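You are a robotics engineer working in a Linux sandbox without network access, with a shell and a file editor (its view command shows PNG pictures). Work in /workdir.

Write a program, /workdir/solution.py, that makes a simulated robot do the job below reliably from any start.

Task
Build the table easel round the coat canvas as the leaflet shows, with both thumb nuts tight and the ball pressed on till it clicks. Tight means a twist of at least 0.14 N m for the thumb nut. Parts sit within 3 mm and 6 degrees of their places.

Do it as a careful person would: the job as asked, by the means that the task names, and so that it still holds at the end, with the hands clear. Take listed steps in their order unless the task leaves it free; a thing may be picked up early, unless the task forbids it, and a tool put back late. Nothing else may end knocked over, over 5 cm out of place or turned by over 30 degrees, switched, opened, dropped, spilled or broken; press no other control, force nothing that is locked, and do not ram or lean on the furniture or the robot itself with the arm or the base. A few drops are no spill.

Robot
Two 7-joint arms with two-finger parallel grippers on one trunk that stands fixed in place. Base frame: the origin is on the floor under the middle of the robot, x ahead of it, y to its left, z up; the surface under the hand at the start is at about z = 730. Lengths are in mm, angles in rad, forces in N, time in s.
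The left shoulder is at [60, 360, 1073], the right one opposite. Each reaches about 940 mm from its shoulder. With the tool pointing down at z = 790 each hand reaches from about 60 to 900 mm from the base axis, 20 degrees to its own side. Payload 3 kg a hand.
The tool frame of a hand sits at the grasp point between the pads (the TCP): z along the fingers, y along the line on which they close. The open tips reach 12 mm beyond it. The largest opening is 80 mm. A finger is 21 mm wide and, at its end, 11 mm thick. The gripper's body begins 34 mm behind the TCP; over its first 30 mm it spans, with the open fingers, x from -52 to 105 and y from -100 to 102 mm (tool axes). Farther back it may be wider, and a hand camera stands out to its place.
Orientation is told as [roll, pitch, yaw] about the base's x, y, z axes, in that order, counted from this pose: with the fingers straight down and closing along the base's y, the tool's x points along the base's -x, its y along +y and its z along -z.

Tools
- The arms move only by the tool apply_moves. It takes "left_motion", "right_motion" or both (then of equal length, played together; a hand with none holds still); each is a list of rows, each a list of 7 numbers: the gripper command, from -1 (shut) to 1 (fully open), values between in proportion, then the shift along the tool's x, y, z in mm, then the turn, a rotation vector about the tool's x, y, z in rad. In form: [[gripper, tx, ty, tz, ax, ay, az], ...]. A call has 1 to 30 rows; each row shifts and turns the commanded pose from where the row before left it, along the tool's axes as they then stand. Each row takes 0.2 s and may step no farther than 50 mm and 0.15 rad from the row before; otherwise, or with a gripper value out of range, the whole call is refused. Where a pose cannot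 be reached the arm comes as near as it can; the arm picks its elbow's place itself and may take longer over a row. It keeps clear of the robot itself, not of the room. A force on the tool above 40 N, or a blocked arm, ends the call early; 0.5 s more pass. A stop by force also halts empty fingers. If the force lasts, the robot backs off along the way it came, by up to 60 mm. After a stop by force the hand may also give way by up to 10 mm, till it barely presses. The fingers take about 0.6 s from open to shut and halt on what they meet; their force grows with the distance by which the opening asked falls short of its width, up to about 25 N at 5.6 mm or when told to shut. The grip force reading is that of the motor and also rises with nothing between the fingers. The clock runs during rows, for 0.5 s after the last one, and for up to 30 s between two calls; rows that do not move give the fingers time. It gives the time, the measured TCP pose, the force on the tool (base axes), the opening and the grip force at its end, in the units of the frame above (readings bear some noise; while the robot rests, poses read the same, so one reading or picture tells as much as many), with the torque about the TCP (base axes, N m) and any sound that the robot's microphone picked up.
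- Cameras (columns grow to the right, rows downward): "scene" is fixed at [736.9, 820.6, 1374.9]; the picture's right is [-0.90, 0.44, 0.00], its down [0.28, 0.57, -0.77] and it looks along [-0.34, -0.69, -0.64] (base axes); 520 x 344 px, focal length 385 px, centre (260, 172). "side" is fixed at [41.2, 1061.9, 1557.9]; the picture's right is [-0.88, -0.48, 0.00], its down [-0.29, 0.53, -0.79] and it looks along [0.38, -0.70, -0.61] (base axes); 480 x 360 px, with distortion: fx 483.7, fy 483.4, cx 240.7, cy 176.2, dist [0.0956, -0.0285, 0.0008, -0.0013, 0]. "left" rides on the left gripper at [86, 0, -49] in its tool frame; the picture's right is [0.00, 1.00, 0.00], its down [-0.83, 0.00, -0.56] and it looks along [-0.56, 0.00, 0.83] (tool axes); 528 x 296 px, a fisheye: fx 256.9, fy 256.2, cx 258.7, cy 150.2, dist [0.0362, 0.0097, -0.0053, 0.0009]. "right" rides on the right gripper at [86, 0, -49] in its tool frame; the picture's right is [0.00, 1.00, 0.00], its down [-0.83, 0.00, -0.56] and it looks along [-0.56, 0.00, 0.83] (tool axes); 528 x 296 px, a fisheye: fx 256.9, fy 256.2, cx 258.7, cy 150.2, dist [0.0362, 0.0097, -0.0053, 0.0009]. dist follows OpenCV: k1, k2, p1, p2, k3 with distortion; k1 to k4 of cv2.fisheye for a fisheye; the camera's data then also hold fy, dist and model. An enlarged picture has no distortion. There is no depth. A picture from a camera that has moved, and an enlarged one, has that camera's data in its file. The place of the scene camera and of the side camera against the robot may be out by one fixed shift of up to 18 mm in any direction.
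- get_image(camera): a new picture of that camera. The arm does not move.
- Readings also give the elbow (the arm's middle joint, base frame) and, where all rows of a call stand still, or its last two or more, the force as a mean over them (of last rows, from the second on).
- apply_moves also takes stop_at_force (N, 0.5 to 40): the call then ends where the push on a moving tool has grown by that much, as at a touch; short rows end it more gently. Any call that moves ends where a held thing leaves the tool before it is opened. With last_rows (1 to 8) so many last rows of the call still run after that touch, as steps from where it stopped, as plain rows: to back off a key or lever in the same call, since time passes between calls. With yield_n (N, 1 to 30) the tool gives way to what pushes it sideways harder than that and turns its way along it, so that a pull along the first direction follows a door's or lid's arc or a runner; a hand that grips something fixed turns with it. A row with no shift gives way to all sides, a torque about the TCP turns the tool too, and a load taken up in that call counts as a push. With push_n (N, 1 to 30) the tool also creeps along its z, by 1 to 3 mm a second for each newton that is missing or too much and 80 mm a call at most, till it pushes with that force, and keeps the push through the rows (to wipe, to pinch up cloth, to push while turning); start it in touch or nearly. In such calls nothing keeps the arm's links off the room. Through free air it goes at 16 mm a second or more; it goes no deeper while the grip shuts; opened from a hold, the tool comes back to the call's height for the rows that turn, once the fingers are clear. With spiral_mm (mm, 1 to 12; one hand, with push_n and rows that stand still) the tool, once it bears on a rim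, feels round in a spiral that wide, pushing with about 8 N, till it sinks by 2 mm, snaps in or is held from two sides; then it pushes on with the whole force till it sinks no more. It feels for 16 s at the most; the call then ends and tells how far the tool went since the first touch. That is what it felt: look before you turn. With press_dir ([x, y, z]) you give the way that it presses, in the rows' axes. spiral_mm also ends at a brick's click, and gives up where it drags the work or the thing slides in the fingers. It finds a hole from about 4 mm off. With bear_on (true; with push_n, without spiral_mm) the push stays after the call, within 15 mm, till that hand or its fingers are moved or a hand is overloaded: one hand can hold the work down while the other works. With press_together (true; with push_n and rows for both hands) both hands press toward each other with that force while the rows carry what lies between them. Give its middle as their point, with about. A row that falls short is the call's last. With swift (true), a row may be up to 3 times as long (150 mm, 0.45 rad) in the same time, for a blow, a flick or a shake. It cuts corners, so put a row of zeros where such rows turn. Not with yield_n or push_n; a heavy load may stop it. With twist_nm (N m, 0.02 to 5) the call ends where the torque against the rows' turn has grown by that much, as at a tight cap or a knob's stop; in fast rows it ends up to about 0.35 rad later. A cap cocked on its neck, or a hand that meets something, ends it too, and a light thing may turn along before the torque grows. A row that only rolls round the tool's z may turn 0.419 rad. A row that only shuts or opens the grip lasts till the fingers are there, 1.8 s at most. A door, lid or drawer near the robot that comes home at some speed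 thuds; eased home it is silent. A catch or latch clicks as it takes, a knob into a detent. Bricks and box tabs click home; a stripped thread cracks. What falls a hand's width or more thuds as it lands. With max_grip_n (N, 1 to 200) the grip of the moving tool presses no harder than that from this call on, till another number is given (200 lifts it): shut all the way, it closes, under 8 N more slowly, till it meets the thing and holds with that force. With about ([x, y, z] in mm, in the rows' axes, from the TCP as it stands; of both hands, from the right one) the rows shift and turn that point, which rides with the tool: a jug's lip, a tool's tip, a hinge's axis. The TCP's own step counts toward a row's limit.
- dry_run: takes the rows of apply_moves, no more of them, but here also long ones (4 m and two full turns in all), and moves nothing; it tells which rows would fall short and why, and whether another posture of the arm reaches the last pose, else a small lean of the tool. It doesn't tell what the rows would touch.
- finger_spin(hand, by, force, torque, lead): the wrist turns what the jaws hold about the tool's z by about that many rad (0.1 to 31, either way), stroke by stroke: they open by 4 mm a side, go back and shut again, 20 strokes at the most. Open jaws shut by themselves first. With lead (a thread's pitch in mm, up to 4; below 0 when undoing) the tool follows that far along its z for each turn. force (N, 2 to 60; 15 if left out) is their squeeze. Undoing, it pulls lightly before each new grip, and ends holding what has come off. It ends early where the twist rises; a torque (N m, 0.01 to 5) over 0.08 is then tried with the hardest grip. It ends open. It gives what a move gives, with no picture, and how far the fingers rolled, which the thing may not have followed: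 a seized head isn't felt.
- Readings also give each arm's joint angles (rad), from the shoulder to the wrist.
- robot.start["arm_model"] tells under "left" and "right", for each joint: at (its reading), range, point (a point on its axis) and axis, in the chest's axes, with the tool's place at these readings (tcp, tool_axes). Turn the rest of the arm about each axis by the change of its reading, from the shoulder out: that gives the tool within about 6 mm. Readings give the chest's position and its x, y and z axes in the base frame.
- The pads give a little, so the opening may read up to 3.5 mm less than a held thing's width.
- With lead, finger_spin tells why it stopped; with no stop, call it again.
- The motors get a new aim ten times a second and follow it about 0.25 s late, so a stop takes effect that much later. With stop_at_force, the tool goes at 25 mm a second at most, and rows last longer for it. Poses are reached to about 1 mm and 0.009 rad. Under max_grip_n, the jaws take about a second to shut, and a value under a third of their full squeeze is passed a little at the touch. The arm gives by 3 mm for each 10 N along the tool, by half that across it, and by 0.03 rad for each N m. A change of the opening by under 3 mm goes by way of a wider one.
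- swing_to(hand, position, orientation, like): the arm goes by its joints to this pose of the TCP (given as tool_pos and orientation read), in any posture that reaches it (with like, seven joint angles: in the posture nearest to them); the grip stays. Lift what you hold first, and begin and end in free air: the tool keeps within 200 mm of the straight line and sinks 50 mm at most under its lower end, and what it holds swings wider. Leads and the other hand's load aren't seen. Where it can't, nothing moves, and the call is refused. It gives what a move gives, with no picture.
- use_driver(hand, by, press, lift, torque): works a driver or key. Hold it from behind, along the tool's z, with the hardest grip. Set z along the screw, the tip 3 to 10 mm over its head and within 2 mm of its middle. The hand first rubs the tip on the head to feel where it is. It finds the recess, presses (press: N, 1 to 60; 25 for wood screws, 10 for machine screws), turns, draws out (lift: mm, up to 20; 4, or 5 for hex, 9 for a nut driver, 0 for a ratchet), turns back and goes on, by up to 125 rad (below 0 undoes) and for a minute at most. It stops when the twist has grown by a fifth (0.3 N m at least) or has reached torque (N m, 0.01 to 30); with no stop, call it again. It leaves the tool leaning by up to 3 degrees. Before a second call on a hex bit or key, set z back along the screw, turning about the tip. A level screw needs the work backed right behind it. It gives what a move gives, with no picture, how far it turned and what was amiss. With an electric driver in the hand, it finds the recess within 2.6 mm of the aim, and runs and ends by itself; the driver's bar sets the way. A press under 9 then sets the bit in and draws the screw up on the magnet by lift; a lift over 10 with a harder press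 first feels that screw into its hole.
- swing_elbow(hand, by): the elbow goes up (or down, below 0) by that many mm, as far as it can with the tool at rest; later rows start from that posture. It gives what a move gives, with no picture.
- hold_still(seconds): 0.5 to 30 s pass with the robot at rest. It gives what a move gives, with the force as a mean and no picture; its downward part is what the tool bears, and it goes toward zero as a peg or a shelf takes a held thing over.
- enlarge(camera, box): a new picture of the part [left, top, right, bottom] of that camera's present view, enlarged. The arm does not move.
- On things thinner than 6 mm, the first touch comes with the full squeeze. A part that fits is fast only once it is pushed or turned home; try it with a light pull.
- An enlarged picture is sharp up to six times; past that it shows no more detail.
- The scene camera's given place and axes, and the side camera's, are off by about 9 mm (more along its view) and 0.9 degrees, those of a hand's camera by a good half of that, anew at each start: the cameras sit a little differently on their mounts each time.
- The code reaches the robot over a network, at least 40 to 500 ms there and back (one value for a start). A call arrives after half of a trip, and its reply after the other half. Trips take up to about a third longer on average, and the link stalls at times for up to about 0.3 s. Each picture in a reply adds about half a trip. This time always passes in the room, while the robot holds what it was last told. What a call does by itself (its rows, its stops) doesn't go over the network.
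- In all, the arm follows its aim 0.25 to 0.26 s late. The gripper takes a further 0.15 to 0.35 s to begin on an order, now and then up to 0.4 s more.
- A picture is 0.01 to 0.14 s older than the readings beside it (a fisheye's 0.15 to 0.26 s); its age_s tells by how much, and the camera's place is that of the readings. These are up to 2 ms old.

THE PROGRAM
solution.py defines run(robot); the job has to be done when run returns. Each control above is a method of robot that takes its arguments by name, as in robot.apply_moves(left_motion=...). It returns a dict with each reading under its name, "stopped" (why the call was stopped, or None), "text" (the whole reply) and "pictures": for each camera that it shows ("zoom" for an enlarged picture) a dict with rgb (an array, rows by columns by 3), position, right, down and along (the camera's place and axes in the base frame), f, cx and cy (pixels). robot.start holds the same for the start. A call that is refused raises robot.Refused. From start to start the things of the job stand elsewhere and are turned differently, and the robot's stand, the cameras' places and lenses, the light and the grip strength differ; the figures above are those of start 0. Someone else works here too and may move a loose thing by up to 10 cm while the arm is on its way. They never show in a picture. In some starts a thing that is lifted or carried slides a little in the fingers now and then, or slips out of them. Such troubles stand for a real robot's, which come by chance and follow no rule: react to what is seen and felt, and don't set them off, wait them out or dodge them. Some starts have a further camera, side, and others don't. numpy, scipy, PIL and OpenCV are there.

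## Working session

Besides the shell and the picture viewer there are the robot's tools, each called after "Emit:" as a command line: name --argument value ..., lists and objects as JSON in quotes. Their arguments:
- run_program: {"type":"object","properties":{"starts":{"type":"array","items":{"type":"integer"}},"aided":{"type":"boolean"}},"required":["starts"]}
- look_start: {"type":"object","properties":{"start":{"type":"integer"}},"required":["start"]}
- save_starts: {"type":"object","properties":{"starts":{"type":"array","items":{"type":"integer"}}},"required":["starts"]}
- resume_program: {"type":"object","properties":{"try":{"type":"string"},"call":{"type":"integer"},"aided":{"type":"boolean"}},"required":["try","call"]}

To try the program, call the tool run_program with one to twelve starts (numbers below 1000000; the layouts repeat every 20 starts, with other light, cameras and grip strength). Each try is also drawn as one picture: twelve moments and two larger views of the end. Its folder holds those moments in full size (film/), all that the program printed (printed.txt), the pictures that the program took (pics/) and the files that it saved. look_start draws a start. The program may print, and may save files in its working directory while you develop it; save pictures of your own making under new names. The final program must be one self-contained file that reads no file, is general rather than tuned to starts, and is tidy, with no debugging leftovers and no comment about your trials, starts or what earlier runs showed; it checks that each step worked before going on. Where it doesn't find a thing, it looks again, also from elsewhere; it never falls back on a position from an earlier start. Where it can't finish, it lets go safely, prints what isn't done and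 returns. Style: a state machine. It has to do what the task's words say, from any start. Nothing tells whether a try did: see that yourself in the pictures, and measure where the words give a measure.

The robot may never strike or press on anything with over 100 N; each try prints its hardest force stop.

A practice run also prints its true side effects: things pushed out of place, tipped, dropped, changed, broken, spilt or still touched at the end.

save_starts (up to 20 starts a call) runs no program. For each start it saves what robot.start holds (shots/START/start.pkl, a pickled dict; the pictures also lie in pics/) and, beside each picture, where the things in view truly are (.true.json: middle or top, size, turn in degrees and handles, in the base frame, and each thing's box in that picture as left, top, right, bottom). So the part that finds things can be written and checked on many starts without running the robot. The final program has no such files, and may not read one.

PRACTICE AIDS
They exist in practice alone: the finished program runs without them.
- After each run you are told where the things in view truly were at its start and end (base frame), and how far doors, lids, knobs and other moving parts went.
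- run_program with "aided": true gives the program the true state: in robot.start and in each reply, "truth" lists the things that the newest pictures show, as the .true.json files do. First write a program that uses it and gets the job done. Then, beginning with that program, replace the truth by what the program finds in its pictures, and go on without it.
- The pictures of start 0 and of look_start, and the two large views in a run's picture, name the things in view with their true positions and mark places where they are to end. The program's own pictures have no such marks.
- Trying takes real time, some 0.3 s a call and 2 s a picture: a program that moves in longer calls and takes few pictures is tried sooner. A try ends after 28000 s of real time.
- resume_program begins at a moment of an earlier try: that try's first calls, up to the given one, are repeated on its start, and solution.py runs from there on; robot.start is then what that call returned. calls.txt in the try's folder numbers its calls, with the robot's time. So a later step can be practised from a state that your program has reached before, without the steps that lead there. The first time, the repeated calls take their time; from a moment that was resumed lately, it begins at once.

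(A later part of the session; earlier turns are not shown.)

```bash
cd /workdir && cat src/e_world.py src/g_scout.py
```

```text
# ---------------------------------------------------------------------------
# What stands where, and how an arm gets about between it
# ---------------------------------------------------------------------------

TABLE_HEIGHT = 730.0
FAR = 40.0                 # clearances are not told apart beyond this


class Thing:
    """Something in the room, with its best known pose."""

    def __init__(self, kind, pose):
        self.kind, self.pose = kind, pose
        self.built_in = kind in ('mat', 'room', 'leaflet', 'box')

    @property
    def shape(self):
        return SHAPES[self.kind]

    @property
    def centre(self):
        return apply(self.pose, self.shape.centre)


class World:
    """The table with all that has been found on it."""

    def __init__(self):
        self.things = []
        self.mat = None

    def floor(self, points):
        """The height of the mat or the table under the points."""
        points = np.asarray(points, float)
        if not self.mat:
            return np.full(points.shape[:-1], TABLE_HEIGHT + MAT_THICKNESS)
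        off_mat = (np.abs(apply(inv(self.mat.pose), points)[..., :2]) > MAT_HALF).any(-1)
        return self.mat.pose[2, 3] - MAT_THICKNESS * off_mat

    def on_table(self, points):
        local = apply(inv(self.mat.pose), points)[..., :2]
        return ((local > TABLE[0] + 2) & (local < TABLE[1] - 2)).all(-1)

    def add(self, kind, pose):
        self.things.append(Thing(kind, pose))
        return self.things[-1]

    def loose(self):
        return [thing for thing in self.things if not thing.built_in]

    def solids(self, *but):
        return [(thing.shape, thing.pose) for thing in self.things if thing not in but]


class Space:
    """What one arm has to keep clear of at the moment."""

    def __init__(self, world, arm, but=(), more=(), alone=False, around=None):
        self.world, self.arm = world, arm
        other = arm.rig.other(arm)
        solids = [*world.solids(arm.held, *but), *more]
        self.balls, self.radii = np.zeros((0, 3)), np.zeros(0)
        if not alone:
            solids.append((hand_shape(round(other.opening)), other.pose))
            self.balls, self.radii = other.chain.links(other.q)
        self.cloud = np.vstack([np.zeros((1, 3))] + [apply(T, shape.cloud) for shape, T in solids])
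        self.tree = cKDTree(self.cloud, balanced_tree=False)
        if around:
            self.cloud = self.cloud[np.linalg.norm(self.cloud - around[0], axis=1) < around[1]]

    def height(self, poses, opening):
        """How far the hand's lowest point is over the table, for one pose or many."""
        corners = box_corners(*hand_boxes(round(opening))).reshape(-1, 3)
        corners = corners @ np.swapaxes(poses[..., :3, :3], -1, -2) + poses[..., None, :3, 3]
        return (corners[..., 2] - self.world.floor(corners)).min(-1)

    def hand(self, pose, opening, far=FAR):
        """The hand's distance from all but the table."""
        boxes, back = hand_boxes(round(opening)), inv(pose)
        x, y, z = near = (back[:3, :3] @ self.cloud.T + back[:3, 3:]).astype(np.float32)
        slab = (np.abs(x) < 44 + far) & (np.abs(y) < 102 + far) | (np.abs(x - 29) < 81 + far) & (np.abs(y) < 18 + far)
        fingers = (np.abs(x) < FINGER_HALF + far) & (np.abs(y) < opening / 2 + 25 + far) & (z < FINGER_TIP + far)
        near = near[:, (z > -152 - far) & (slab & (z < far - 35) | fingers)]
        return min(box_distance(near.T, *boxes).min(initial=far),
                   (box_distance(apply(back, self.balls), *boxes) - self.radii).min(initial=far))

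    def load(self, shape, pose):
        """A carried part's distance from other things, and its height over the table."""
        points = apply(pose, shape.cloud[::1 + len(shape.cloud) // 250])
        distance = min(self.tree.query(points, distance_upper_bound=FAR)[0].min(), FAR)
        return distance, (points[:, 2] - self.world.floor(points)).min()

    def links(self, q, arm):
        """An arm's distance from everything."""
        balls, radii = arm.chain.links(q)
        apart = np.linalg.norm(balls[:, None] - self.balls, axis=2) - radii[:, None] - self.radii
        return min((self.tree.query(balls, distance_upper_bound=120)[0] - radii).min(), apart.min(initial=FAR),
                   (balls[:, 2] - radii - self.world.floor(balls)).min())

    def room(self, pose, q):
        """Distance from things and height over the table, of the arm as it is loaded now."""
        arm = self.arm
        room = np.array([min(self.hand(pose, arm.opening), self.links(q, arm)), self.height(pose, arm.opening)])
        if arm.held:
            room = np.minimum(room, self.load(arm.held.shape, pose @ inv(arm.grasp)))
        return room


def joint_path(arm, postures, goal):
    """Tool poses and postures along straight moves of the joints, ending just at goal."""
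    chain, steps = arm.chain, [postures[0]]
    for a, b in zip(postures, postures[1:]):
        probe = chain.forward(np.linspace(a, b, 9))[0]
        size = max(max(d / 38, angle / 0.125) for d, angle in map(gap, probe, probe[1:]))
        steps += list(np.linspace(a, b, int(8 * size) + 2)[1:])
    poses = chain.forward(np.array(steps))[0]
    first, last = inv(poses[0]) @ arm.pose, inv(poses[-1]) @ goal
    return [T @ between(first, last, s) for T, s in zip(poses, np.linspace(0, 1, len(poses)))], steps


def routes(arm, goal):
    """Lists of poses to go by on the way to goal, the plainest first."""
    start, shoulder = arm.pose, arm.chain.points[1]
    yield []

    def raised(pose, height, inward=0.0):
        offset = inward * unit((shoulder - pose[:3, 3]) * (1, 1, 0))
        return shifted(pose, offset + max(height - pose[2, 3], 0) * Z)

    low, high = sorted((start[2, 3], goal[2, 3]))
    heights = sorted({high, high + 50, *(h for h in (900, 980, 1060, 1130, 1200) if h > high + 80)})
    for height in heights:
        yield [raised(start, height), raised(goal, height)]
        for inward in (90, 200):
            yield [raised(start, height, inward), raised(goal, height, inward)]
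    for height, back in itertools.product(heights[1:], (60, 130)):
        out, into = start @ frame(-back * Z), goal @ frame(-back * Z)
        yield [out, raised(out, height, back), raised(into, height, back), into]
    rest = rest_pose(arm)
    for lift in (0, 60, 140):
        yield [shifted(start, lift * Z), rest, shifted(goal, lift * Z)]


def rest_pose(arm):
    return frame((340, 0, TABLE_HEIGHT + 420) + 450 * arm.outward, TOOL_DOWN)


def plan_travel(world, arm, goal):
    """The poses and postures of a clear way to goal, or None."""
    space = Space(world, arm)
    (last,), (strain,) = arm.chain.solve(goal)
    if np.isinf(strain):
        return None
    ends = [(pose, space.room(pose, q)) for pose, q in ((arm.pose, arm.q), (goal, last))]

    def clear(pose, q, wanted):
        for end, room in ends:
            distance, angle = gap(end, pose)
            wanted = np.minimum(wanted, room - 2 + 0.2 * max(distance - 20, 0))
        return (space.room(pose, q) >= wanted).all()

    for wanted in ((30, 65), (14, 45)):
        for route in routes(arm, goal):
            postures = [arm.q, last]
            if route:
                starts = [arm.q if 2 * i < len(route) else last for i in range(len(route))]
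                between_them, strains = arm.chain.solve(np.array(route), np.array(starts))
                if strains.max() > strain + 3:
                    continue
                postures = [arm.q, *between_them, last]
            poses, steps = joint_path(arm, postures, goal)
            order = np.argsort(np.arange(len(poses)) % 4, kind='stable')
            if all(clear(poses[i], steps[i], np.array(wanted)) for i in order):
                return poses, steps
    return None


def travel(world, arm, goal):
    """Take the hand to a pose through free air."""
    distance, angle = gap(arm.pose, goal)
    if distance < 2 and angle < 0.015:
        return
    way = plan_travel(world, arm, goal)
    if not way:
        raise Trouble(f'the {arm.side} arm finds no clear way')
    arm.move(*way[0][1:])


def park(world, arm):
    travel(world, arm, rest_pose(arm))


@functools.lru_cache(maxsize=None)
def view_stations(elevations):
    """Camera poses at unit distance that look at the origin."""
    stations = []
    for elevation, azimuth, roll in itertools.product(elevations, range(0, 360, 24), (-35, 0, 35)):
        a, e = azimuth * DEG, elevation * DEG
        along = np.array([np.cos(a) * np.cos(e), np.sin(a) * np.cos(e), -np.sin(e)])
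        aside = np.clip((elevation - 56) * 0.4, -5, 12) * DEG
        stations.append(tool_frame(-along, along, Z) @ turn(roll * DEG * Z) @ turn(-aside * X))
    return np.array(stations)


def go_and_see(world, arm, points, distance, dislike, but=(), more=(), elevations=(84, 68, 54, 41, 29)):
    """Take the hand's camera to where it sees the points well; tells whether it got there.

    dislike gives a cost for each direction from the points to the camera.
    """
    middle, stations = points.mean(0), view_stations(elevations)
    space, other = Space(world, arm, more=more), arm.rig.other(arm)
    screens = [*world.solids(*but), (hand_shape(round(other.opening)), other.pose)]
    good = []
    for stretch in (1.0, 1.4, 1.9, 2.5):
        if len(good) > 3 and 1.2 * (stretch - 1) > sorted(good, key=lambda entry: entry[0])[1][0] - 0.2:
            break
        cameras = stations.copy()
        cameras[:, :3, 3] = middle + distance * stretch * stations[:, :3, 3]
        poses = cameras @ inv(MOUNT @ arm.camera.offset)
        postures, strains = arm.chain.solve(poses)
        costs = strains + dislike(stations[:, :3, 3]) + 1.2 * (stretch - 1) + 0.12 * np.abs(postures - arm.q).max(1)
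        for i in np.argsort(costs):
            if np.isinf(costs[i]) or (len(good) > 5 and costs[i] > sorted(cost for cost, _ in good)[3]):
                break
            if (space.room(poses[i], postures[i]) > (28, 55)).all():
                good.append((costs[i] + 4 * screened(cameras[i, :3, 3], points, screens).mean(), poses[i]))
    for _, pose in sorted(good, key=lambda entry: entry[0])[:10]:
        way = plan_travel(world, arm, pose)
        if way and arm.reaches(way[0][1:]):
            arm.move(*way[0][1:])
            return True
    return False
# ---------------------------------------------------------------------------
# Looking about with the hands' cameras
# ---------------------------------------------------------------------------

LOOSE = ('upright', 'upright', 'peg', 'peg', 'ledge', 'rail', 'nut', 'nut', 'mast', 'clamp', 'ball',
         'drawer', 'pot', 'brush')
CANVAS_STAND = frame((130, -275, 0))                   # on the mat
# Where the cameras stand over the mat, for each hand.
STATIONS = (((-240, 170), (-10, 170), (-130, -40)), ((-240, -300), (-10, -310), (-130, -140)))


def direction(azimuth, elevation):
    """From a thing toward a viewer; azimuth 0 is the robot's side of it (degrees)."""
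    a, e = azimuth * DEG, elevation * DEG
    return np.array([-np.cos(a) * np.cos(e), np.sin(a) * np.cos(e), np.sin(e)])


def outline_points(thing):
    return apply(thing.pose, thing.shape.cloud[::1 + len(thing.shape.cloud) // 40])


class Scout:
    """Finds the things on the table and keeps their poses up to date."""

    def __init__(self, rig, world):
        self.rig, self.world = rig, world
        self.box = None
        self.sweeps = 0

    def take_turn(self, arm):
        """Send the other arm out of the way."""
        park(self.world, self.rig.other(arm))
        return arm

    def nearer_arm(self, point):
        return min(self.rig.arms, key=lambda arm: np.linalg.norm(arm.chain.points[1] - point))

    def first_look(self):
        """Find the mat from high up."""
        world, views = self.world, []
        for arm in self.rig.arms:
            arm.move(shifted(arm.pose, 60 * Z))
        for ahead, aside in ((400, 260), (500, 340), (300, 200)):
            for arm in self.rig.arms[::-1]:
                travel(world, arm, frame((ahead, 0, TABLE_HEIGHT + 500) + aside * arm.outward, TOOL_DOWN)
                       @ turn(0.1 * Y))
            for arm, y in itertools.product(self.rig.arms, (-260, 260)):
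                views.append(arm.picture(arm.pose[:3, 3] * (1, 1, 0) + (220, y, TABLE_HEIGHT), 900))
            pose = find_mat(views)
            if pose is not None:
                world.mat = world.add('mat', pose)
                world.add('room', pose)
                return views
        raise Trouble('the work mat is not in sight')

    def sweep(self):
        """Pictures of the whole table, from other places each time."""
        views, phase = [], 2.4 * self.sweeps
        stray = 70 * min(self.sweeps, 1) * np.array([np.cos(phase), np.sin(phase)])
        self.sweeps += 1
        for arm, stations in zip(self.rig.arms, STATIONS):
            self.take_turn(arm)
            for station in stations:
                pose = frame(apply(self.world.mat.pose, (*(station + stray), 400)) + 86 * X, TOOL_DOWN) @ turn(0.12 * Y)
                inward = unit((arm.chain.points[1] - pose[:3, 3]) * (1, 1, 0))
                choices = [shifted(pose, d * inward) for d in range(0, 400, 15)]
                pose = choices[np.argmin(np.maximum(arm.chain.solve(np.array(choices))[1], 1.0))]
                if plan_travel(self.world, arm, pose):
                    travel(self.world, arm, pose)
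                    views += [arm.picture(pose[:3, 3] + (50, y, -400), 470) for y in (-170, 170)]
        return views

    def table_area(self):
        return apply(self.world.mat.pose, (70, -110, 0)), (300, 560)

    def find_fixed(self, views):
        """The leaflet, the canvas and the box."""
        world, mat = self.world, self.world.mat.pose
        leaflet = find_print('leaflet', views, mat @ frame((240, 0, -MAT_THICKNESS)), (72, 150, 21))[1]
        canvas = self.find_canvas(views, mat @ CANVAS_STAND)
        known = [(SHAPES['leaflet'], leaflet)] + [(SHAPES['canvas'], canvas)] * (canvas is not None)
        found = find_parts(world, ['box'], views, known, *self.table_area())
        if canvas is None or not found:
            return False
        world.add('leaflet', leaflet)
        world.add('canvas', canvas)
        self.box = world.add('box', level(found[0][1]))
        return True

    @staticmethod
    def find_canvas(views, expected):
        for reach in ((6, 6, 0), (126, 126, 45)):
            score, pose = find_print('canvas', views, expected, reach)
            if score > 0.5:
                return pose
        return None

    def box_views(self, arm):
        """Pictures of the box from all round, which tell how the camera sits on the hand."""
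        views = []
        for azimuth, elevation in ((-60, 50), (0, 30), (60, 50), (0, 84)):
            wish = direction(azimuth, elevation)
            if go_and_see(self.world, arm, outline_points(self.box), 270,
                          lambda directions: 3 * np.linalg.norm(directions - wish, axis=1), but=[self.box]):
                views.append(arm.picture(self.box.centre, 290))
        return views

    def survey(self):
        """Find everything, and calibrate the cameras on it."""
        world = self.world
        first, views = self.first_look(), []
        for _ in range(3):
            views += self.sweep()
            calibrate([world.mat], views, (16, 12, 10, 8, 6, 4, 3, 2))
            for view in first:
                view.correct()
            if self.find_fixed(views + first):
                break
        else:
            raise Trouble('the box or the canvas is not in sight')
        for arm in self.rig.arms[::-1]:
            views += self.box_views(self.take_turn(arm))
        calibrate([world.mat, self.box], views, (10, 8, 6, 5, 4, 3, 3, 2, 2, 1.5))
        self.add_found(views, *self.table_area())
        sturdy = [part for part in world.loose() if MATERIAL.get(part.kind) == 'beech']
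        calibrate([world.mat, self.box, *sturdy], views, (3, 2, 2, 1.5, 1, 1))
        self.search_blind_spots(views)

    def known(self, *but):
        """The solids that hide or explain parts of a picture."""
        return [(thing.shape, thing.pose) for thing in self.world.things
                if thing not in but and thing.kind not in ('mat', 'room')]

    def missing(self):
        return list((Counter(LOOSE) - Counter(thing.kind for thing in self.world.things)).elements())

    def add_found(self, views, middle, half):
        for kind, pose in find_parts(self.world, self.missing(), views, self.known(), middle, half):
            self.world.add(kind, pose)

    def search_blind_spots(self, views):
        """While parts are missing, look at the places that the views show worst."""
        world, (middle, half) = self.world, self.table_area()
        spots = middle + [(x, y, 0) for x in range(-half[0], half[0], 20) for y in range(-half[1], half[1], 20)]
        reach = np.min([np.linalg.norm(spots - arm.chain.points[1], axis=1) for arm in self.rig.arms], 0)
        spots = spots[world.on_table(spots) & (reach < 900)] + 6 * Z
        spots = spots[~screened(middle + 1e5 * Z, spots, self.known())]
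        shown = np.linalg.norm(spots - self.box.centre, axis=1) / 400
        for _ in range(4):
            if not self.missing():
                return
            for view in views:
                seen = view.contains(view.project(spots), 10) & ~view.hidden(spots, self.known())
                shown += seen * unit(view.eye - spots)[:, 2] ** 2
            patch = np.linalg.norm(spots - spots[shown.argmin()], axis=1) < 80
            shown[patch] += 1.5
            views = self.look_round(spots[patch], 300, 260)
            self.add_found(views, spots[patch].mean(0), (130, 130))

    def look_round(self, points, size, distance, but=()):
        """Two pictures of some points, from well separated directions if the hand gets there."""
        views, middle = [], points.mean(0)
        arm = self.take_turn(self.nearer_arm(middle))

        def dislike(directions):
            cost = 0.4 * np.abs(directions[:, 2] - (0.9 if views else 0.62))
            return cost + sum(5 * np.maximum(directions @ unit(view.eye - middle) - 0.62, 0) for view in views)

        for _ in range(2):
            if go_and_see(self.world, arm, points, distance, dislike, but, elevations=(84, 68, 54, 41)):
                views.append(arm.picture(middle, size))
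        return views

    def inspect(self, part):
        """Look closely at a loose part and renew its pose; gives the views, or None if it is gone."""
        radius = part.shape.radius
        views = self.look_round(outline_points(part), 2 * radius + 50, max(170, 2.6 * radius), [part])
        if part.kind == 'canvas':
            pose = self.find_canvas(views, part.pose)
            found = [] if pose is None else [('canvas', pose)]
        else:
            kinds = ['peg', 'nut'] if MATERIAL[part.kind] == 'brass' else [part.kind]
            others = self.known(part)
            found = [(kind, lay_flat(self.world, kind, pose, views, others)) for kind, pose in
                     find_parts(self.world, kinds, views, others, part.centre, (radius + 30,) * 2, part)]
        if not found:
            return None
        before = part.centre
        part.kind, part.pose = found[0]
        return views if np.linalg.norm(part.centre - before) < 15 else self.inspect(part)

    def look_for(self, part):
        """Forget where a part was, and search round that place."""
        self.world.things.remove(part)
        middle = np.r_[part.centre[:2], self.world.floor(part.centre)]
        patch = middle + [(x, y, 10) for x in range(-90, 91, 45) for y in range(-90, 91, 45)]
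        self.add_found(self.look_round(patch, 420, 330), middle, (190, 190))

    def find(self, kind, near):
        """A loose part of a kind, freshly seen, with the views of it."""
        for _ in range(6):
            parts = [part for part in self.world.loose() if part.kind == kind]
            if not parts:
                views = self.sweep()
                self.add_found(views, *self.table_area())
                self.search_blind_spots(views)
                continue
            part = min(parts, key=lambda part: np.linalg.norm(part.centre - near))
            views = self.inspect(part)
            if not views:
                self.look_for(part)
            elif part.kind == kind:
                return part, views
        raise Trouble(f'no {kind} is in sight')
```

```bash
cd /workdir && cat src/h_grips.py src/i_steps.py src/j_handling.py
```

```text
# ---------------------------------------------------------------------------
# Choosing how to hold a part
# ---------------------------------------------------------------------------

Grip = namedtuple('Grip', 'pose width cost')           # pose: the tool's, in the part's axes

# The line on which the fingers may close, the part's width there, and points between the pads.
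GRIP_SITES = {
    'upright': [(axis, 14, [(0, 0, z) for z in (85, 110, 50)]) for axis in (X, Y)],
    'mast': [(axis, width, [(0, 0, z) for z in (52, 72, 25)]) for axis, width in ((X, 10), (Y, 18))],
    'ledge': [(X, 51, [(-12.5, y, 9) for y in (12.5, -12.5, 45, -45)]),
              (Z, 16.7, [(-22, y, 8.3) for y in (25, -25)]), (Z, 12, [(2, y, 6) for y in (25, -25)])],
    'rail': [(X, 26, [(0, y, 9) for y in (0, 35, -35)]), (Z, 18, [(0, y, 9) for y in (25, -25)])],
    'clamp': [(Y, 44, [(-13, 0, 8)]), (X, 48, [(-13, 0, 8)]), (Z, 16, [(-19, y, 8) for y in (10, -10)])],
    'canvas': [(X, 16, [(0, y, 138) for y in (25, -25, 34, -34)])],
    'drawer': [(Y, 56, [(x, 0, 12) for x in (40, 60, 95)]), (Z, 22, [(40, y, 11) for y in (26, -26)])],
    'peg': [(Y, 12.7, [(0, 0, z) for z in (31, 25)]), (Z, 39, [(0, 0, 19.5)])],
    'nut': [(Y, 23.4, [(0, 0, 9)]), (Z, 14, [(0, 0, 7)])],
    'ball': [(Y, 23.8, [(0, 0, 11.8)])],
    'pot': [(Y, 34.4, [(0, 0, 20)])],
    'brush': [(X, 10, [(0, -7, 0)])]}
# Where the fingertips may push a part home.
PUSH_SITES = {'upright': [(0, 0, 166)], 'peg': [(0, 0, 39)], 'ledge': [(2, 0, 12)], 'mast': [(0, 0, 98)],
              'rail': [(0, y, 18) for y in (20, -20)], 'clamp': [(-8, y, 16) for y in (20, -20)],
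              'ball': [(0, 0, 23.7)], 'drawer': [(-14, 0, 11)], 'pot': [(0, y, 30) for y in (16, -16)]}
STROKE = 60.0              # how far the open hand comes straight up to a part


def symmetries(kind):
    """The turns that leave a part looking and fitting the same."""
    count = 36 if kind == 'brush' else 24 if kind in ROUND else 2 if kind in ('upright', 'mast', 'rail') else 1
    return np.array([turn(2 * np.pi * i / count * ROUND.get(kind, Z)) for i in range(count)])


def stands_clear(kind, pose, opening, outs):
    """Whether the hand at a pose misses a part that is shifted by each of outs, in tool axes."""
    cloud = SHAPES[kind].cloud
    cloud = apply(inv(pose), cloud[::1 + len(cloud) // 1200])
    return all(box_distance(cloud + out, *hand_boxes(round(opening))).min() > 1.5 for out in outs)


@functools.lru_cache(maxsize=None)
def grips(kind):
    """All ways to hold a part in which the hand touches it with the pads alone."""
    found = []
    for closing, width, points in GRIP_SITES[kind]:
        straight = X if closing is Z else -Z
        flips = (1,) if len(symmetries(kind)) > 1 and closing is not Z else (1, -1)
        tilts = range(-30, 31, 10) if kind in ROUND and closing is Z else range(-180, 180, 10)
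        for point, depth, tilt, flip in itertools.product(points, (11, 7.5, 5, 3), tilts, flips):
            approach = rot(tilt * DEG * closing) @ straight
            square = approach if kind == 'ball' else rot(round(tilt / 90) * np.pi / 2 * closing) @ straight
            slant = np.linalg.norm(np.cross(approach, square))
            corner = FINGER_TIP * (approach @ square) + FINGER_HALF * slant
            pose = tool_frame(point + (depth - corner) * square, approach, flip * closing)
            if stands_clear(kind, pose, width + 6, (0 * Z, 20 * Z)):
                lever = np.linalg.norm(point - SHAPES[kind].centre)
                found.append(Grip(pose, width, 0.012 * lever + 0.004 * (11 - depth) ** 3 + 0.3 * slant))
    return found


@functools.lru_cache(maxsize=None)
def pokes(kind):
    """Poses in which the shut fingers' tips, or an edge of them, bear on a part to push it home."""
    found, inward = [], X if kind == 'drawer' else -Z
    spins = (0,) if kind in ROUND else range(0, 360, 30)
    tilts = (0,) if kind == 'ball' else range(-70, 71, 10)
    for point, spin, tilt in itertools.product(PUSH_SITES.get(kind, ()), spins, tilts):
        closing = rot(spin * DEG * inward) @ Y
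        pose = tool_frame(point, rot(tilt * DEG * closing) @ inward, closing)
        local = inward @ pose[:3, :3]
        pose = pose @ frame((-FINGER_HALF * np.sign(local[0].round(3)), 0, -FINGER_TIP))
        if stands_clear(kind, pose, 0, (2.5 * local, 12 * local)):
            found.append(Grip(pose, 0.0, 0.5 * abs(local[0])))
    return found


# One arm's use of a grip at a place: the cost so far, the tool's pose there, how wide the fingers
# open, at which pose of the way they let go, and the use that this one follows.
Option = namedtuple('Option', 'cost arm grip tool opening stop before', defaults=[None] * 4)


def fresh_options(arms, choices):
    return [Option(grip.cost, arm, grip) for arm in arms for grip in choices]


def cheapest_first(options):
    return sorted(options, key=lambda option: option.cost)


class Berth:
    """A place where a part is taken or left.

    way lists the part's poses from that place outward, and it may be let go at any of the first
    `stops` of them. spares are the gaps that the open fingers may leave round it, the widest first.
    """

    def __init__(self, world, rig, part, way, spares, stops=1, suits=lambda grip: True):
        self.space = Space(world, rig.arms[0], but=[part], alone=True, around=(way[0][:3, 3], 330 + part.shape.radius))
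        self.way, self.spares, self.stops, self.suits = np.array(way), spares, stops, suits
        self.turns = symmetries(part.kind)
        self.rated = {}

    def room(self, poses, opening):
        """The least clearance of the hand along some poses, told up to 8 mm."""
        free = min(8, self.space.height(poses[0], opening) + 3)
        for pose in poses:
            if free > 1.2:
                free = min(free, self.space.hand(pose, opening, 8))
        return free

    def rate(self, hold, width):
        """The cost of cramped room for a hold, how wide to open the fingers, and where."""
        key = hold.tobytes(), width
        if key not in self.rated:
            best, carried, closed = (np.inf, None, None), self.way @ hold, 8
            for stop in reversed(range(self.stops)):
                closed = min(closed, self.room(carried[stop:None if stop == self.stops - 1 else stop + 1], width))
                stroke = [carried[stop] @ frame(-out * Z) for out in (0, 14, 34, STROKE)]
                for spare in self.spares if closed > 1.2 else ():
                    free = min(closed, self.room(stroke, width + spare))
                    cost = ((8 - free) / 5) ** 2 + 0.05 * (self.spares[0] - spare) + 0.3 * stop
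                    if free > 1.2 and cost < best[0]:
                        best = cost, min(width + spare, 80), stop
                    if free == closed:
                        break
            self.rated[key] = best
        return self.rated[key]

    def usable(self, grip):
        """The grip under those turns of the part that keep the hand above the table."""
        holds = self.turns @ grip.pose
        tools = self.way[self.stops - 1] @ holds
        return holds[(tools[:, 2, 2] < 0.3) & (self.space.height(tools, grip.width + self.spares[-1]) > 1.2)]

    def extend(self, options, most=None):
        """The options, or the cheapest of them, carried on to this place as far as they can be."""
        usable = ((option, self.usable(option.grip)) for option in cheapest_first(options) if self.suits(option.grip))
        usable = list(itertools.islice(((option, holds) for option, holds in usable if len(holds)), most))
        found = []
        for arm in dict.fromkeys(option.arm for option, _ in usable):
            own = [(option, holds) for option, holds in usable if option.arm is arm]
            stack = np.concatenate([holds for _, holds in own])
            near, strains = arm.chain.solve(self.way[0] @ stack)
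            far, more = arm.chain.solve(self.way[-1] @ stack, near)
            strains, end = np.maximum(strains, more), 0
            for option, holds in own:
                best, limit, end = None, option.cost + 6, end + len(holds)
                for i in end - len(holds) + np.argsort(strains[end - len(holds):end]):
                    if option.cost + strains[i] > limit - 0.1:
                        break
                    cost, opening, stop = self.rate(stack[i], option.grip.width)
                    cost += option.cost + strains[i]
                    if cost < limit and min(self.space.links(q, arm) for q in (near[i], far[i])) > 10:
                        best = Option(cost, arm, option.grip, self.way[0] @ stack[i], opening, stop, option)
                        limit = cost
                found += [best] if best else []
        return cheapest_first(found)


def table_berth(world, rig, part, pose):
    return Berth(world, rig, part, [shifted(pose, lift * Z) for lift in (0, 15, 35, 60)], (16, 11, 7))


def plan_takes(world, rig, part):
    """The ways to pick a part up, the cheapest first. A thin bar may be taken askew: it rolls as the fingers shut."""
    options, found = fresh_options(rig.arms, grips(part.kind)), []
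    for skew in (0, 11, 22) if part.kind in ('mast', 'upright') else (0,):
        for sign in {np.sign(skew), -np.sign(skew)} if not found or found[0].cost > 2 else ():
            berth = table_berth(world, rig, part, part.pose @ turn(sign * skew * DEG * Z))
            found = cheapest_first(found + [take._replace(cost=take.cost + 0.1 * skew) for take in berth.extend(options)])
    return found


# ---------------------------------------------------------------------------
# Changing the grip: from hand to hand, or by way of the table
# ---------------------------------------------------------------------------

PASSING_SPARE = 12.0
# The ways in which a part stays lying when it is put down.
STEADY_RESTS = {**{kind: ups[:1] for kind, ups in RESTS.items()}, 'canvas': [], 'upright': [Y, X], 'mast': [X, Y],
                'rail': [Z, X], 'peg': [X], 'nut': [Z, -Z]}


def hands_apart(poses, opening, other_opening):
    """The gap between a hand and another at each of some poses in its axes."""
    (middles, halves), (others, other_halves) = hand_boxes(round(opening)), hand_boxes(round(other_opening))
    theirs = poses[:, :3, :3].transpose(0, 2, 1)
    crossed = unit(np.cross(np.eye(3)[:, None], theirs[:, None]).reshape(-1, 9, 3))
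    axes = np.concatenate([np.broadcast_to(np.eye(3), theirs.shape), theirs, crossed], 1).transpose(0, 2, 1)
    centres = (others @ theirs + poses[:, None, :3, 3]) @ axes
    extents = (halves @ np.abs(axes))[:, :, None] + (other_halves @ np.abs(theirs @ axes))[:, None]
    return (np.abs((middles @ axes)[:, :, None] - centres[:, None]) - extents).max(3).min((1, 2))


def plan_hand_over(kind, holds, leaves):
    """Ways for the other hand to take over a held part, the cheapest first; tool is its pose in the giver's axes."""
    pairs = [(hold, leave) for hold in holds[:60] for leave in [x for x in leaves if x.arm is not hold.arm][:80]]
    if not pairs:
        return []
    turns = symmetries(kind)
    poses = np.concatenate([inv(hold.grip.pose) @ turns @ leave.grip.pose for hold, leave in pairs])
    costs = np.repeat([hold.cost + leave.cost for hold, leave in pairs], len(turns)) + 0.6 * (1 + poses[:, 2, 2])
    widths = np.repeat([(hold.grip.width, leave.grip.width) for hold, leave in pairs], len(turns), 0)
    order, found = np.array([i for i in np.argsort(costs) if poses[i, 2, 2] < 0.2][:20000]), []
    for chunk in np.split(order, range(400, len(order), 400)):
        if not len(chunk) or (len(found) > 8 and costs[chunk[0]] > cheapest_first(found)[0].cost):
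            break
        for giving, taking in np.unique(widths[chunk], axis=0):
            these = chunk[(widths[chunk] == (giving, taking)).all(1)]
            free = np.minimum(hands_apart(poses[these], giving, taking) + 1.5, 8)
            these, free = these[free > 2.7], free[free > 2.7]
            for back in (frame(-out * Z) for out in (0, 15, 40) if len(these)):
                free = np.minimum(free, hands_apart(poses[these] @ back, giving, taking + PASSING_SPARE))
                free = np.minimum(free, hands_apart(inv(back) @ poses[these], giving + PASSING_SPARE, taking))
            for i, room in zip(these[free > 2.5], free[free > 2.5]):
                hold, leave = pairs[i // len(turns)]
                found.append(Option(costs[i] + ((8 - room) / 5) ** 2, leave.arm, leave.grip, poses[i],
                                    leave.grip.width + PASSING_SPARE, 0, hold))
    return cheapest_first(found)


def meetings(world, giver, passing):
    """Poses for the giving hand, low over the table, that leave both arms at ease; the best first."""
    taker, wrists = giver.rig.other(giver), unit(Z - passing.tool[:3, 2])
    spots = np.array(list(itertools.product((400, 470, 540, 610), range(-240, 241, 120), (930, 1020, 1130))), float)
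    spots = spots[world.on_table(spots - 30 * X)]
    space = Space(world, giver, alone=True)
    room = space.tree.query(spots, distance_upper_bound=170)[0]
    spots = spots[np.argsort(np.abs(spots - (470, 0, 930)) @ (1, 0.6, 1) + 8 * (170 - np.minimum(room, 170)))[:8]]
    turns = [rot(yaw * Z) @ rot(roll * DEG * Y) @ swing(wrists, -giver.outward)
             for yaw in (0, -0.5, 0.5) for roll in range(0, 360, 15)]
    poses = np.array([frame(spot, R) for spot in spots for R in turns])
    (mine, strains), (theirs, more) = giver.chain.solve(poses), taker.chain.solve(poses @ passing.tool)
    costs = strains + more + 0.003 * (poses[:, 2, 3] - 930)
    for i in np.argsort(costs)[:60]:
        hands = [(poses[i], giver, mine[i]), (poses[i] @ passing.tool, taker, theirs[i])]
        if costs[i] < 6 and all(min(space.links(q, arm), space.height(pose, 80), space.hand(pose, 80),
                                    space.hand(pose @ frame(-STROKE * Z), 80)) > 25 for pose, arm, q in hands):
            yield poses[i]


def free_spots(world, rig, part):
    """Up to three places on the table with room round them, well within the arms' reach."""
    inset = 70 + part.shape.radius
    xs, ys = (np.arange(low + inset, high - inset, 20) for low, high in TABLE.T)
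    spots = apply(world.mat.pose, list(itertools.product(xs, ys, [0])))
    spots[:, 2] = world.floor(spots)
    cloud = Space(world, rig.arms[0], but=[part], alone=True).cloud
    low, tall = (cKDTree(points[:, :2]).query(spots[:, :2])[0]
                 for points in (cloud, cloud[cloud[:, 2] > world.mat.pose[2, 3] + 30]))
    reach = np.min([np.linalg.norm((spots - arm.chain.points[1])[:, :2], axis=1) for arm in rig.arms], 0)
    merit = (np.minimum(low - part.shape.radius, 45) + 0.35 * np.minimum(tall, 190) + (spots[:, 2] - TABLE_HEIGHT)
             - 0.25 * np.maximum(np.abs(reach - 520) - 70, 0) - 0.04 * np.abs(spots[:, 1]))
    merit[low < part.shape.radius + 4] = -np.inf
    for _ in range(3):
        if np.isfinite(merit.max()):
            yield spots[merit.argmax()]
            merit[np.linalg.norm(spots - spots[merit.argmax()], axis=1) < 130] = -np.inf


def resting(kind, up, yaw, spot):
    """The pose of a part that lies on a spot with one of its directions up."""
    shape = SHAPES[kind]
    pose = frame(R=rot(yaw * Z) @ swing(up, Z)) @ frame(-shape.centre)
    return shifted(pose, spot - apply(pose, shape.vertices)[:, 2].min() * Z)


def plan_stopover(world, rig, part, holds, leaves):
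    """Ways to put a held part down where it can be taken anew, the cheapest first."""
    found = []
    for spot in free_spots(world, rig, part):
        for up in STEADY_RESTS[part.kind]:
            upright = part.kind in ROUND and abs(up @ ROUND[part.kind]) > 0.99
            for yaw in np.linspace(0, 2 * np.pi, 1 if upright else 8, endpoint=False):
                berth = table_berth(world, rig, part, resting(part.kind, up, yaw, spot))
                for put in berth.extend(holds, 8)[:1]:
                    onward = min([option.cost for option in berth.extend(leaves, 10)], default=7)
                    found.append(put._replace(cost=put.cost + onward))
    return cheapest_first(found)


Route = namedtuple('Route', 'by option')               # by: 'direct', 'hand_over' or 'stopover'


def plan_route(world, rig, part, holds, berth):
    """The best way to go on toward a berth from any of some holds on a part, or None."""
    direct = berth.extend(holds)
    routes = [(option.cost, Route('direct', option)) for option in direct[:1]]
    if holds and (not direct or direct[0].cost > holds[0].cost + 4.5):
        leaves = berth.extend(fresh_options(rig.arms, grips(part.kind)))
        routes += [(option.cost + 2.5, Route('stopover', option))
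                   for option in plan_stopover(world, rig, part, holds, leaves)[:1]]
        routes += [(option.cost + 3.5, Route('hand_over', option))
                   for option in plan_hand_over(part.kind, holds, leaves)[:8]
                   if next(meetings(world, option.before.arm, option), None) is not None][:1]
    return min(routes, key=lambda entry: entry[0], default=(0, None))[1]
# ---------------------------------------------------------------------------
# The leaflet's steps
# ---------------------------------------------------------------------------

SOCKET_DEPTH, MAST_DEPTH = 20.0, 13.0
LEDGE_LEVEL = PEG_HOLE + 6.35
RAIL_TOP = SHOULDER + 18
HOVER = 16.0               # how far from its hole a part waits while it is lined up


def on_easel(x, y, z, R=None):
    """A pose in the box's axes; x, y and z count along the leaning easel, from between the uprights' feet."""
    return SOCKETS @ frame((x, y, z - SOCKET_DEPTH), R)


# place: the part's pose in the box's axes; on: the earlier steps' parts that it fits to;
# way: its offsets from that place, in its own axes, from where it enters outward.
Step = namedtuple('Step', 'name kind place on way')
SIDE_Y = {'right': -POST_Y, 'left': POST_Y}
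UPRIGHTS = ['right upright', 'left upright']
STEPS = [
    *[Step(f'{side} upright', 'upright', on_easel(0, y, 0), ['box'], [SOCKET_DEPTH * Z]) for side, y in SIDE_Y.items()],
    *[Step(f'{side} peg', 'peg', on_easel(PEG_PIN - 7, y, PEG_HOLE, swing(Z, -X)), [f'{side} upright'], [PEG_PIN * Z])
      for side, y in SIDE_Y.items()],
    Step('ledge', 'ledge', on_easel(0, 0, LEDGE_LEVEL), UPRIGHTS, [(SHOULDER - LEDGE_LEVEL) * Z, (166 - LEDGE_LEVEL) * Z]),
    Step('head rail', 'rail', on_easel(0, 0, SHOULDER), UPRIGHTS, [28 * Z]),
    *[Step(f'{side} thumb nut', 'nut', on_easel(0, y, RAIL_TOP), ['head rail'], [10 * Z]) for side, y in SIDE_Y.items()],
    Step('mast', 'mast', on_easel(0, 0, RAIL_TOP - MAST_DEPTH), ['head rail'], [MAST_DEPTH * Z]),
    Step('canvas', 'canvas', on_easel(-22.5, 0, LEDGE_LEVEL + 12), ['ledge'], [5 * Z, 11 * Z, 11 * Z - 8 * X]),
    Step('clamp', 'clamp', on_easel(0, 0, LEDGE_LEVEL + 162), ['mast'], [28 * Z, 38 * Z]),
    Step('ball', 'ball', on_easel(0, 0, RAIL_TOP - MAST_DEPTH + 88), ['mast'], [10 * Z]),
    Step('drawer', 'drawer', frame((-77.5, 0, SLOT_Z[0] + 0.5)), ['box'], [-118.5 * X]),
    Step('pot', 'pot', frame((*RING, DECK)), ['box'], [6 * Z]),
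    Step('brush', 'brush', frame((CLIP_X, 24.4, DECK + 14)), ['box'], [7 * Z])]
TIPS = {'drawer': 118.5 * X}                           # the end that goes in first, if not the origin
# How far short of its place the hand may let a part go, if not at the place itself.
LET_GO = {'peg': (0, 4, 8), 'ledge': (9, 14), 'drawer': (62, 75), 'brush': (0, 2, 4, 6)}
PUSH_FORCE = {'peg': 4.0, 'drawer': 4.5}               # harder level pushes would slide the box
PLACES = {'box': np.eye(4), **{step.name: step.place for step in STEPS}}


def offsets_in(step):
    """A part's offsets from its place: where the hand may let it go, and on out to where it waits."""
    offsets = [short * unit(step.way[0]) for short in LET_GO.get(step.kind, (0,))]
    stops = [offsets[-1], *step.way]
    stops.append(stops[-1] + HOVER * unit(stops[-1] - stops[-2]))
    for a, b in zip(stops, stops[1:]):
        offsets += list(np.linspace(a, b, int(np.linalg.norm(b - a) / 18) + 2)[1:])
    return offsets


def along_thread(grip):
    return grip.pose[2, 2] < -0.996 and np.hypot(*grip.pose[:2, 3]) < 4


def easel_berth(world, rig, part, step, place):
    """Where a step's part is built in. A nut has to be held along its thread."""
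    return Berth(world, rig, part, [place @ frame(offset) for offset in offsets_in(step)], (10, 6),
                 len(LET_GO.get(step.kind, (0,))), lambda grip: step.kind != 'nut' or along_thread(grip))
# ---------------------------------------------------------------------------
# Taking hold and letting go
# ---------------------------------------------------------------------------

def grasp(arm, part, tool, grip):
    """Bring the open fingers straight up to a pose round a part, and shut them on it."""
    if (arm.feel(tool @ frame(-12 * Z), 5) or arm.feel(tool, 5, pace=2.5)) and gap(arm.pose, tool)[0] > 3.5:
        raise Trouble('the fingers met something on their way')
    arm.set_opening(0)
    note('closed', arm.opening, p6(inv(tool) @ arm.pose), arm.force)  # dev
    if abs(arm.opening + 1 - grip.width) > 3.5:
        raise Trouble(f'the fingers did not shut on the {part.kind} as they should')
    arm.held, arm.width = part, grip.width
    arm.grasp = grip.pose @ frame(apply(inv(tool), arm.pose[:3, 3]) * (1, 0, 1))


def back_out(world, arm):
    """Draw the hand straight back till it is clear."""
    space = Space(world, arm)
    for distance in range(int(STROKE), 150, 20):
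        if space.hand(arm.aim @ frame(-distance * Z), arm.opening) > 15:
            break
    else:
        distance = STROKE
    arm.move(arm.aim @ frame(-distance * Z), pace=8)


def release(world, arm, opening):
    arm.held = None
    arm.set_opening(opening)
    note('released', arm.force, arm.opening)  # dev
    back_out(world, arm)
```

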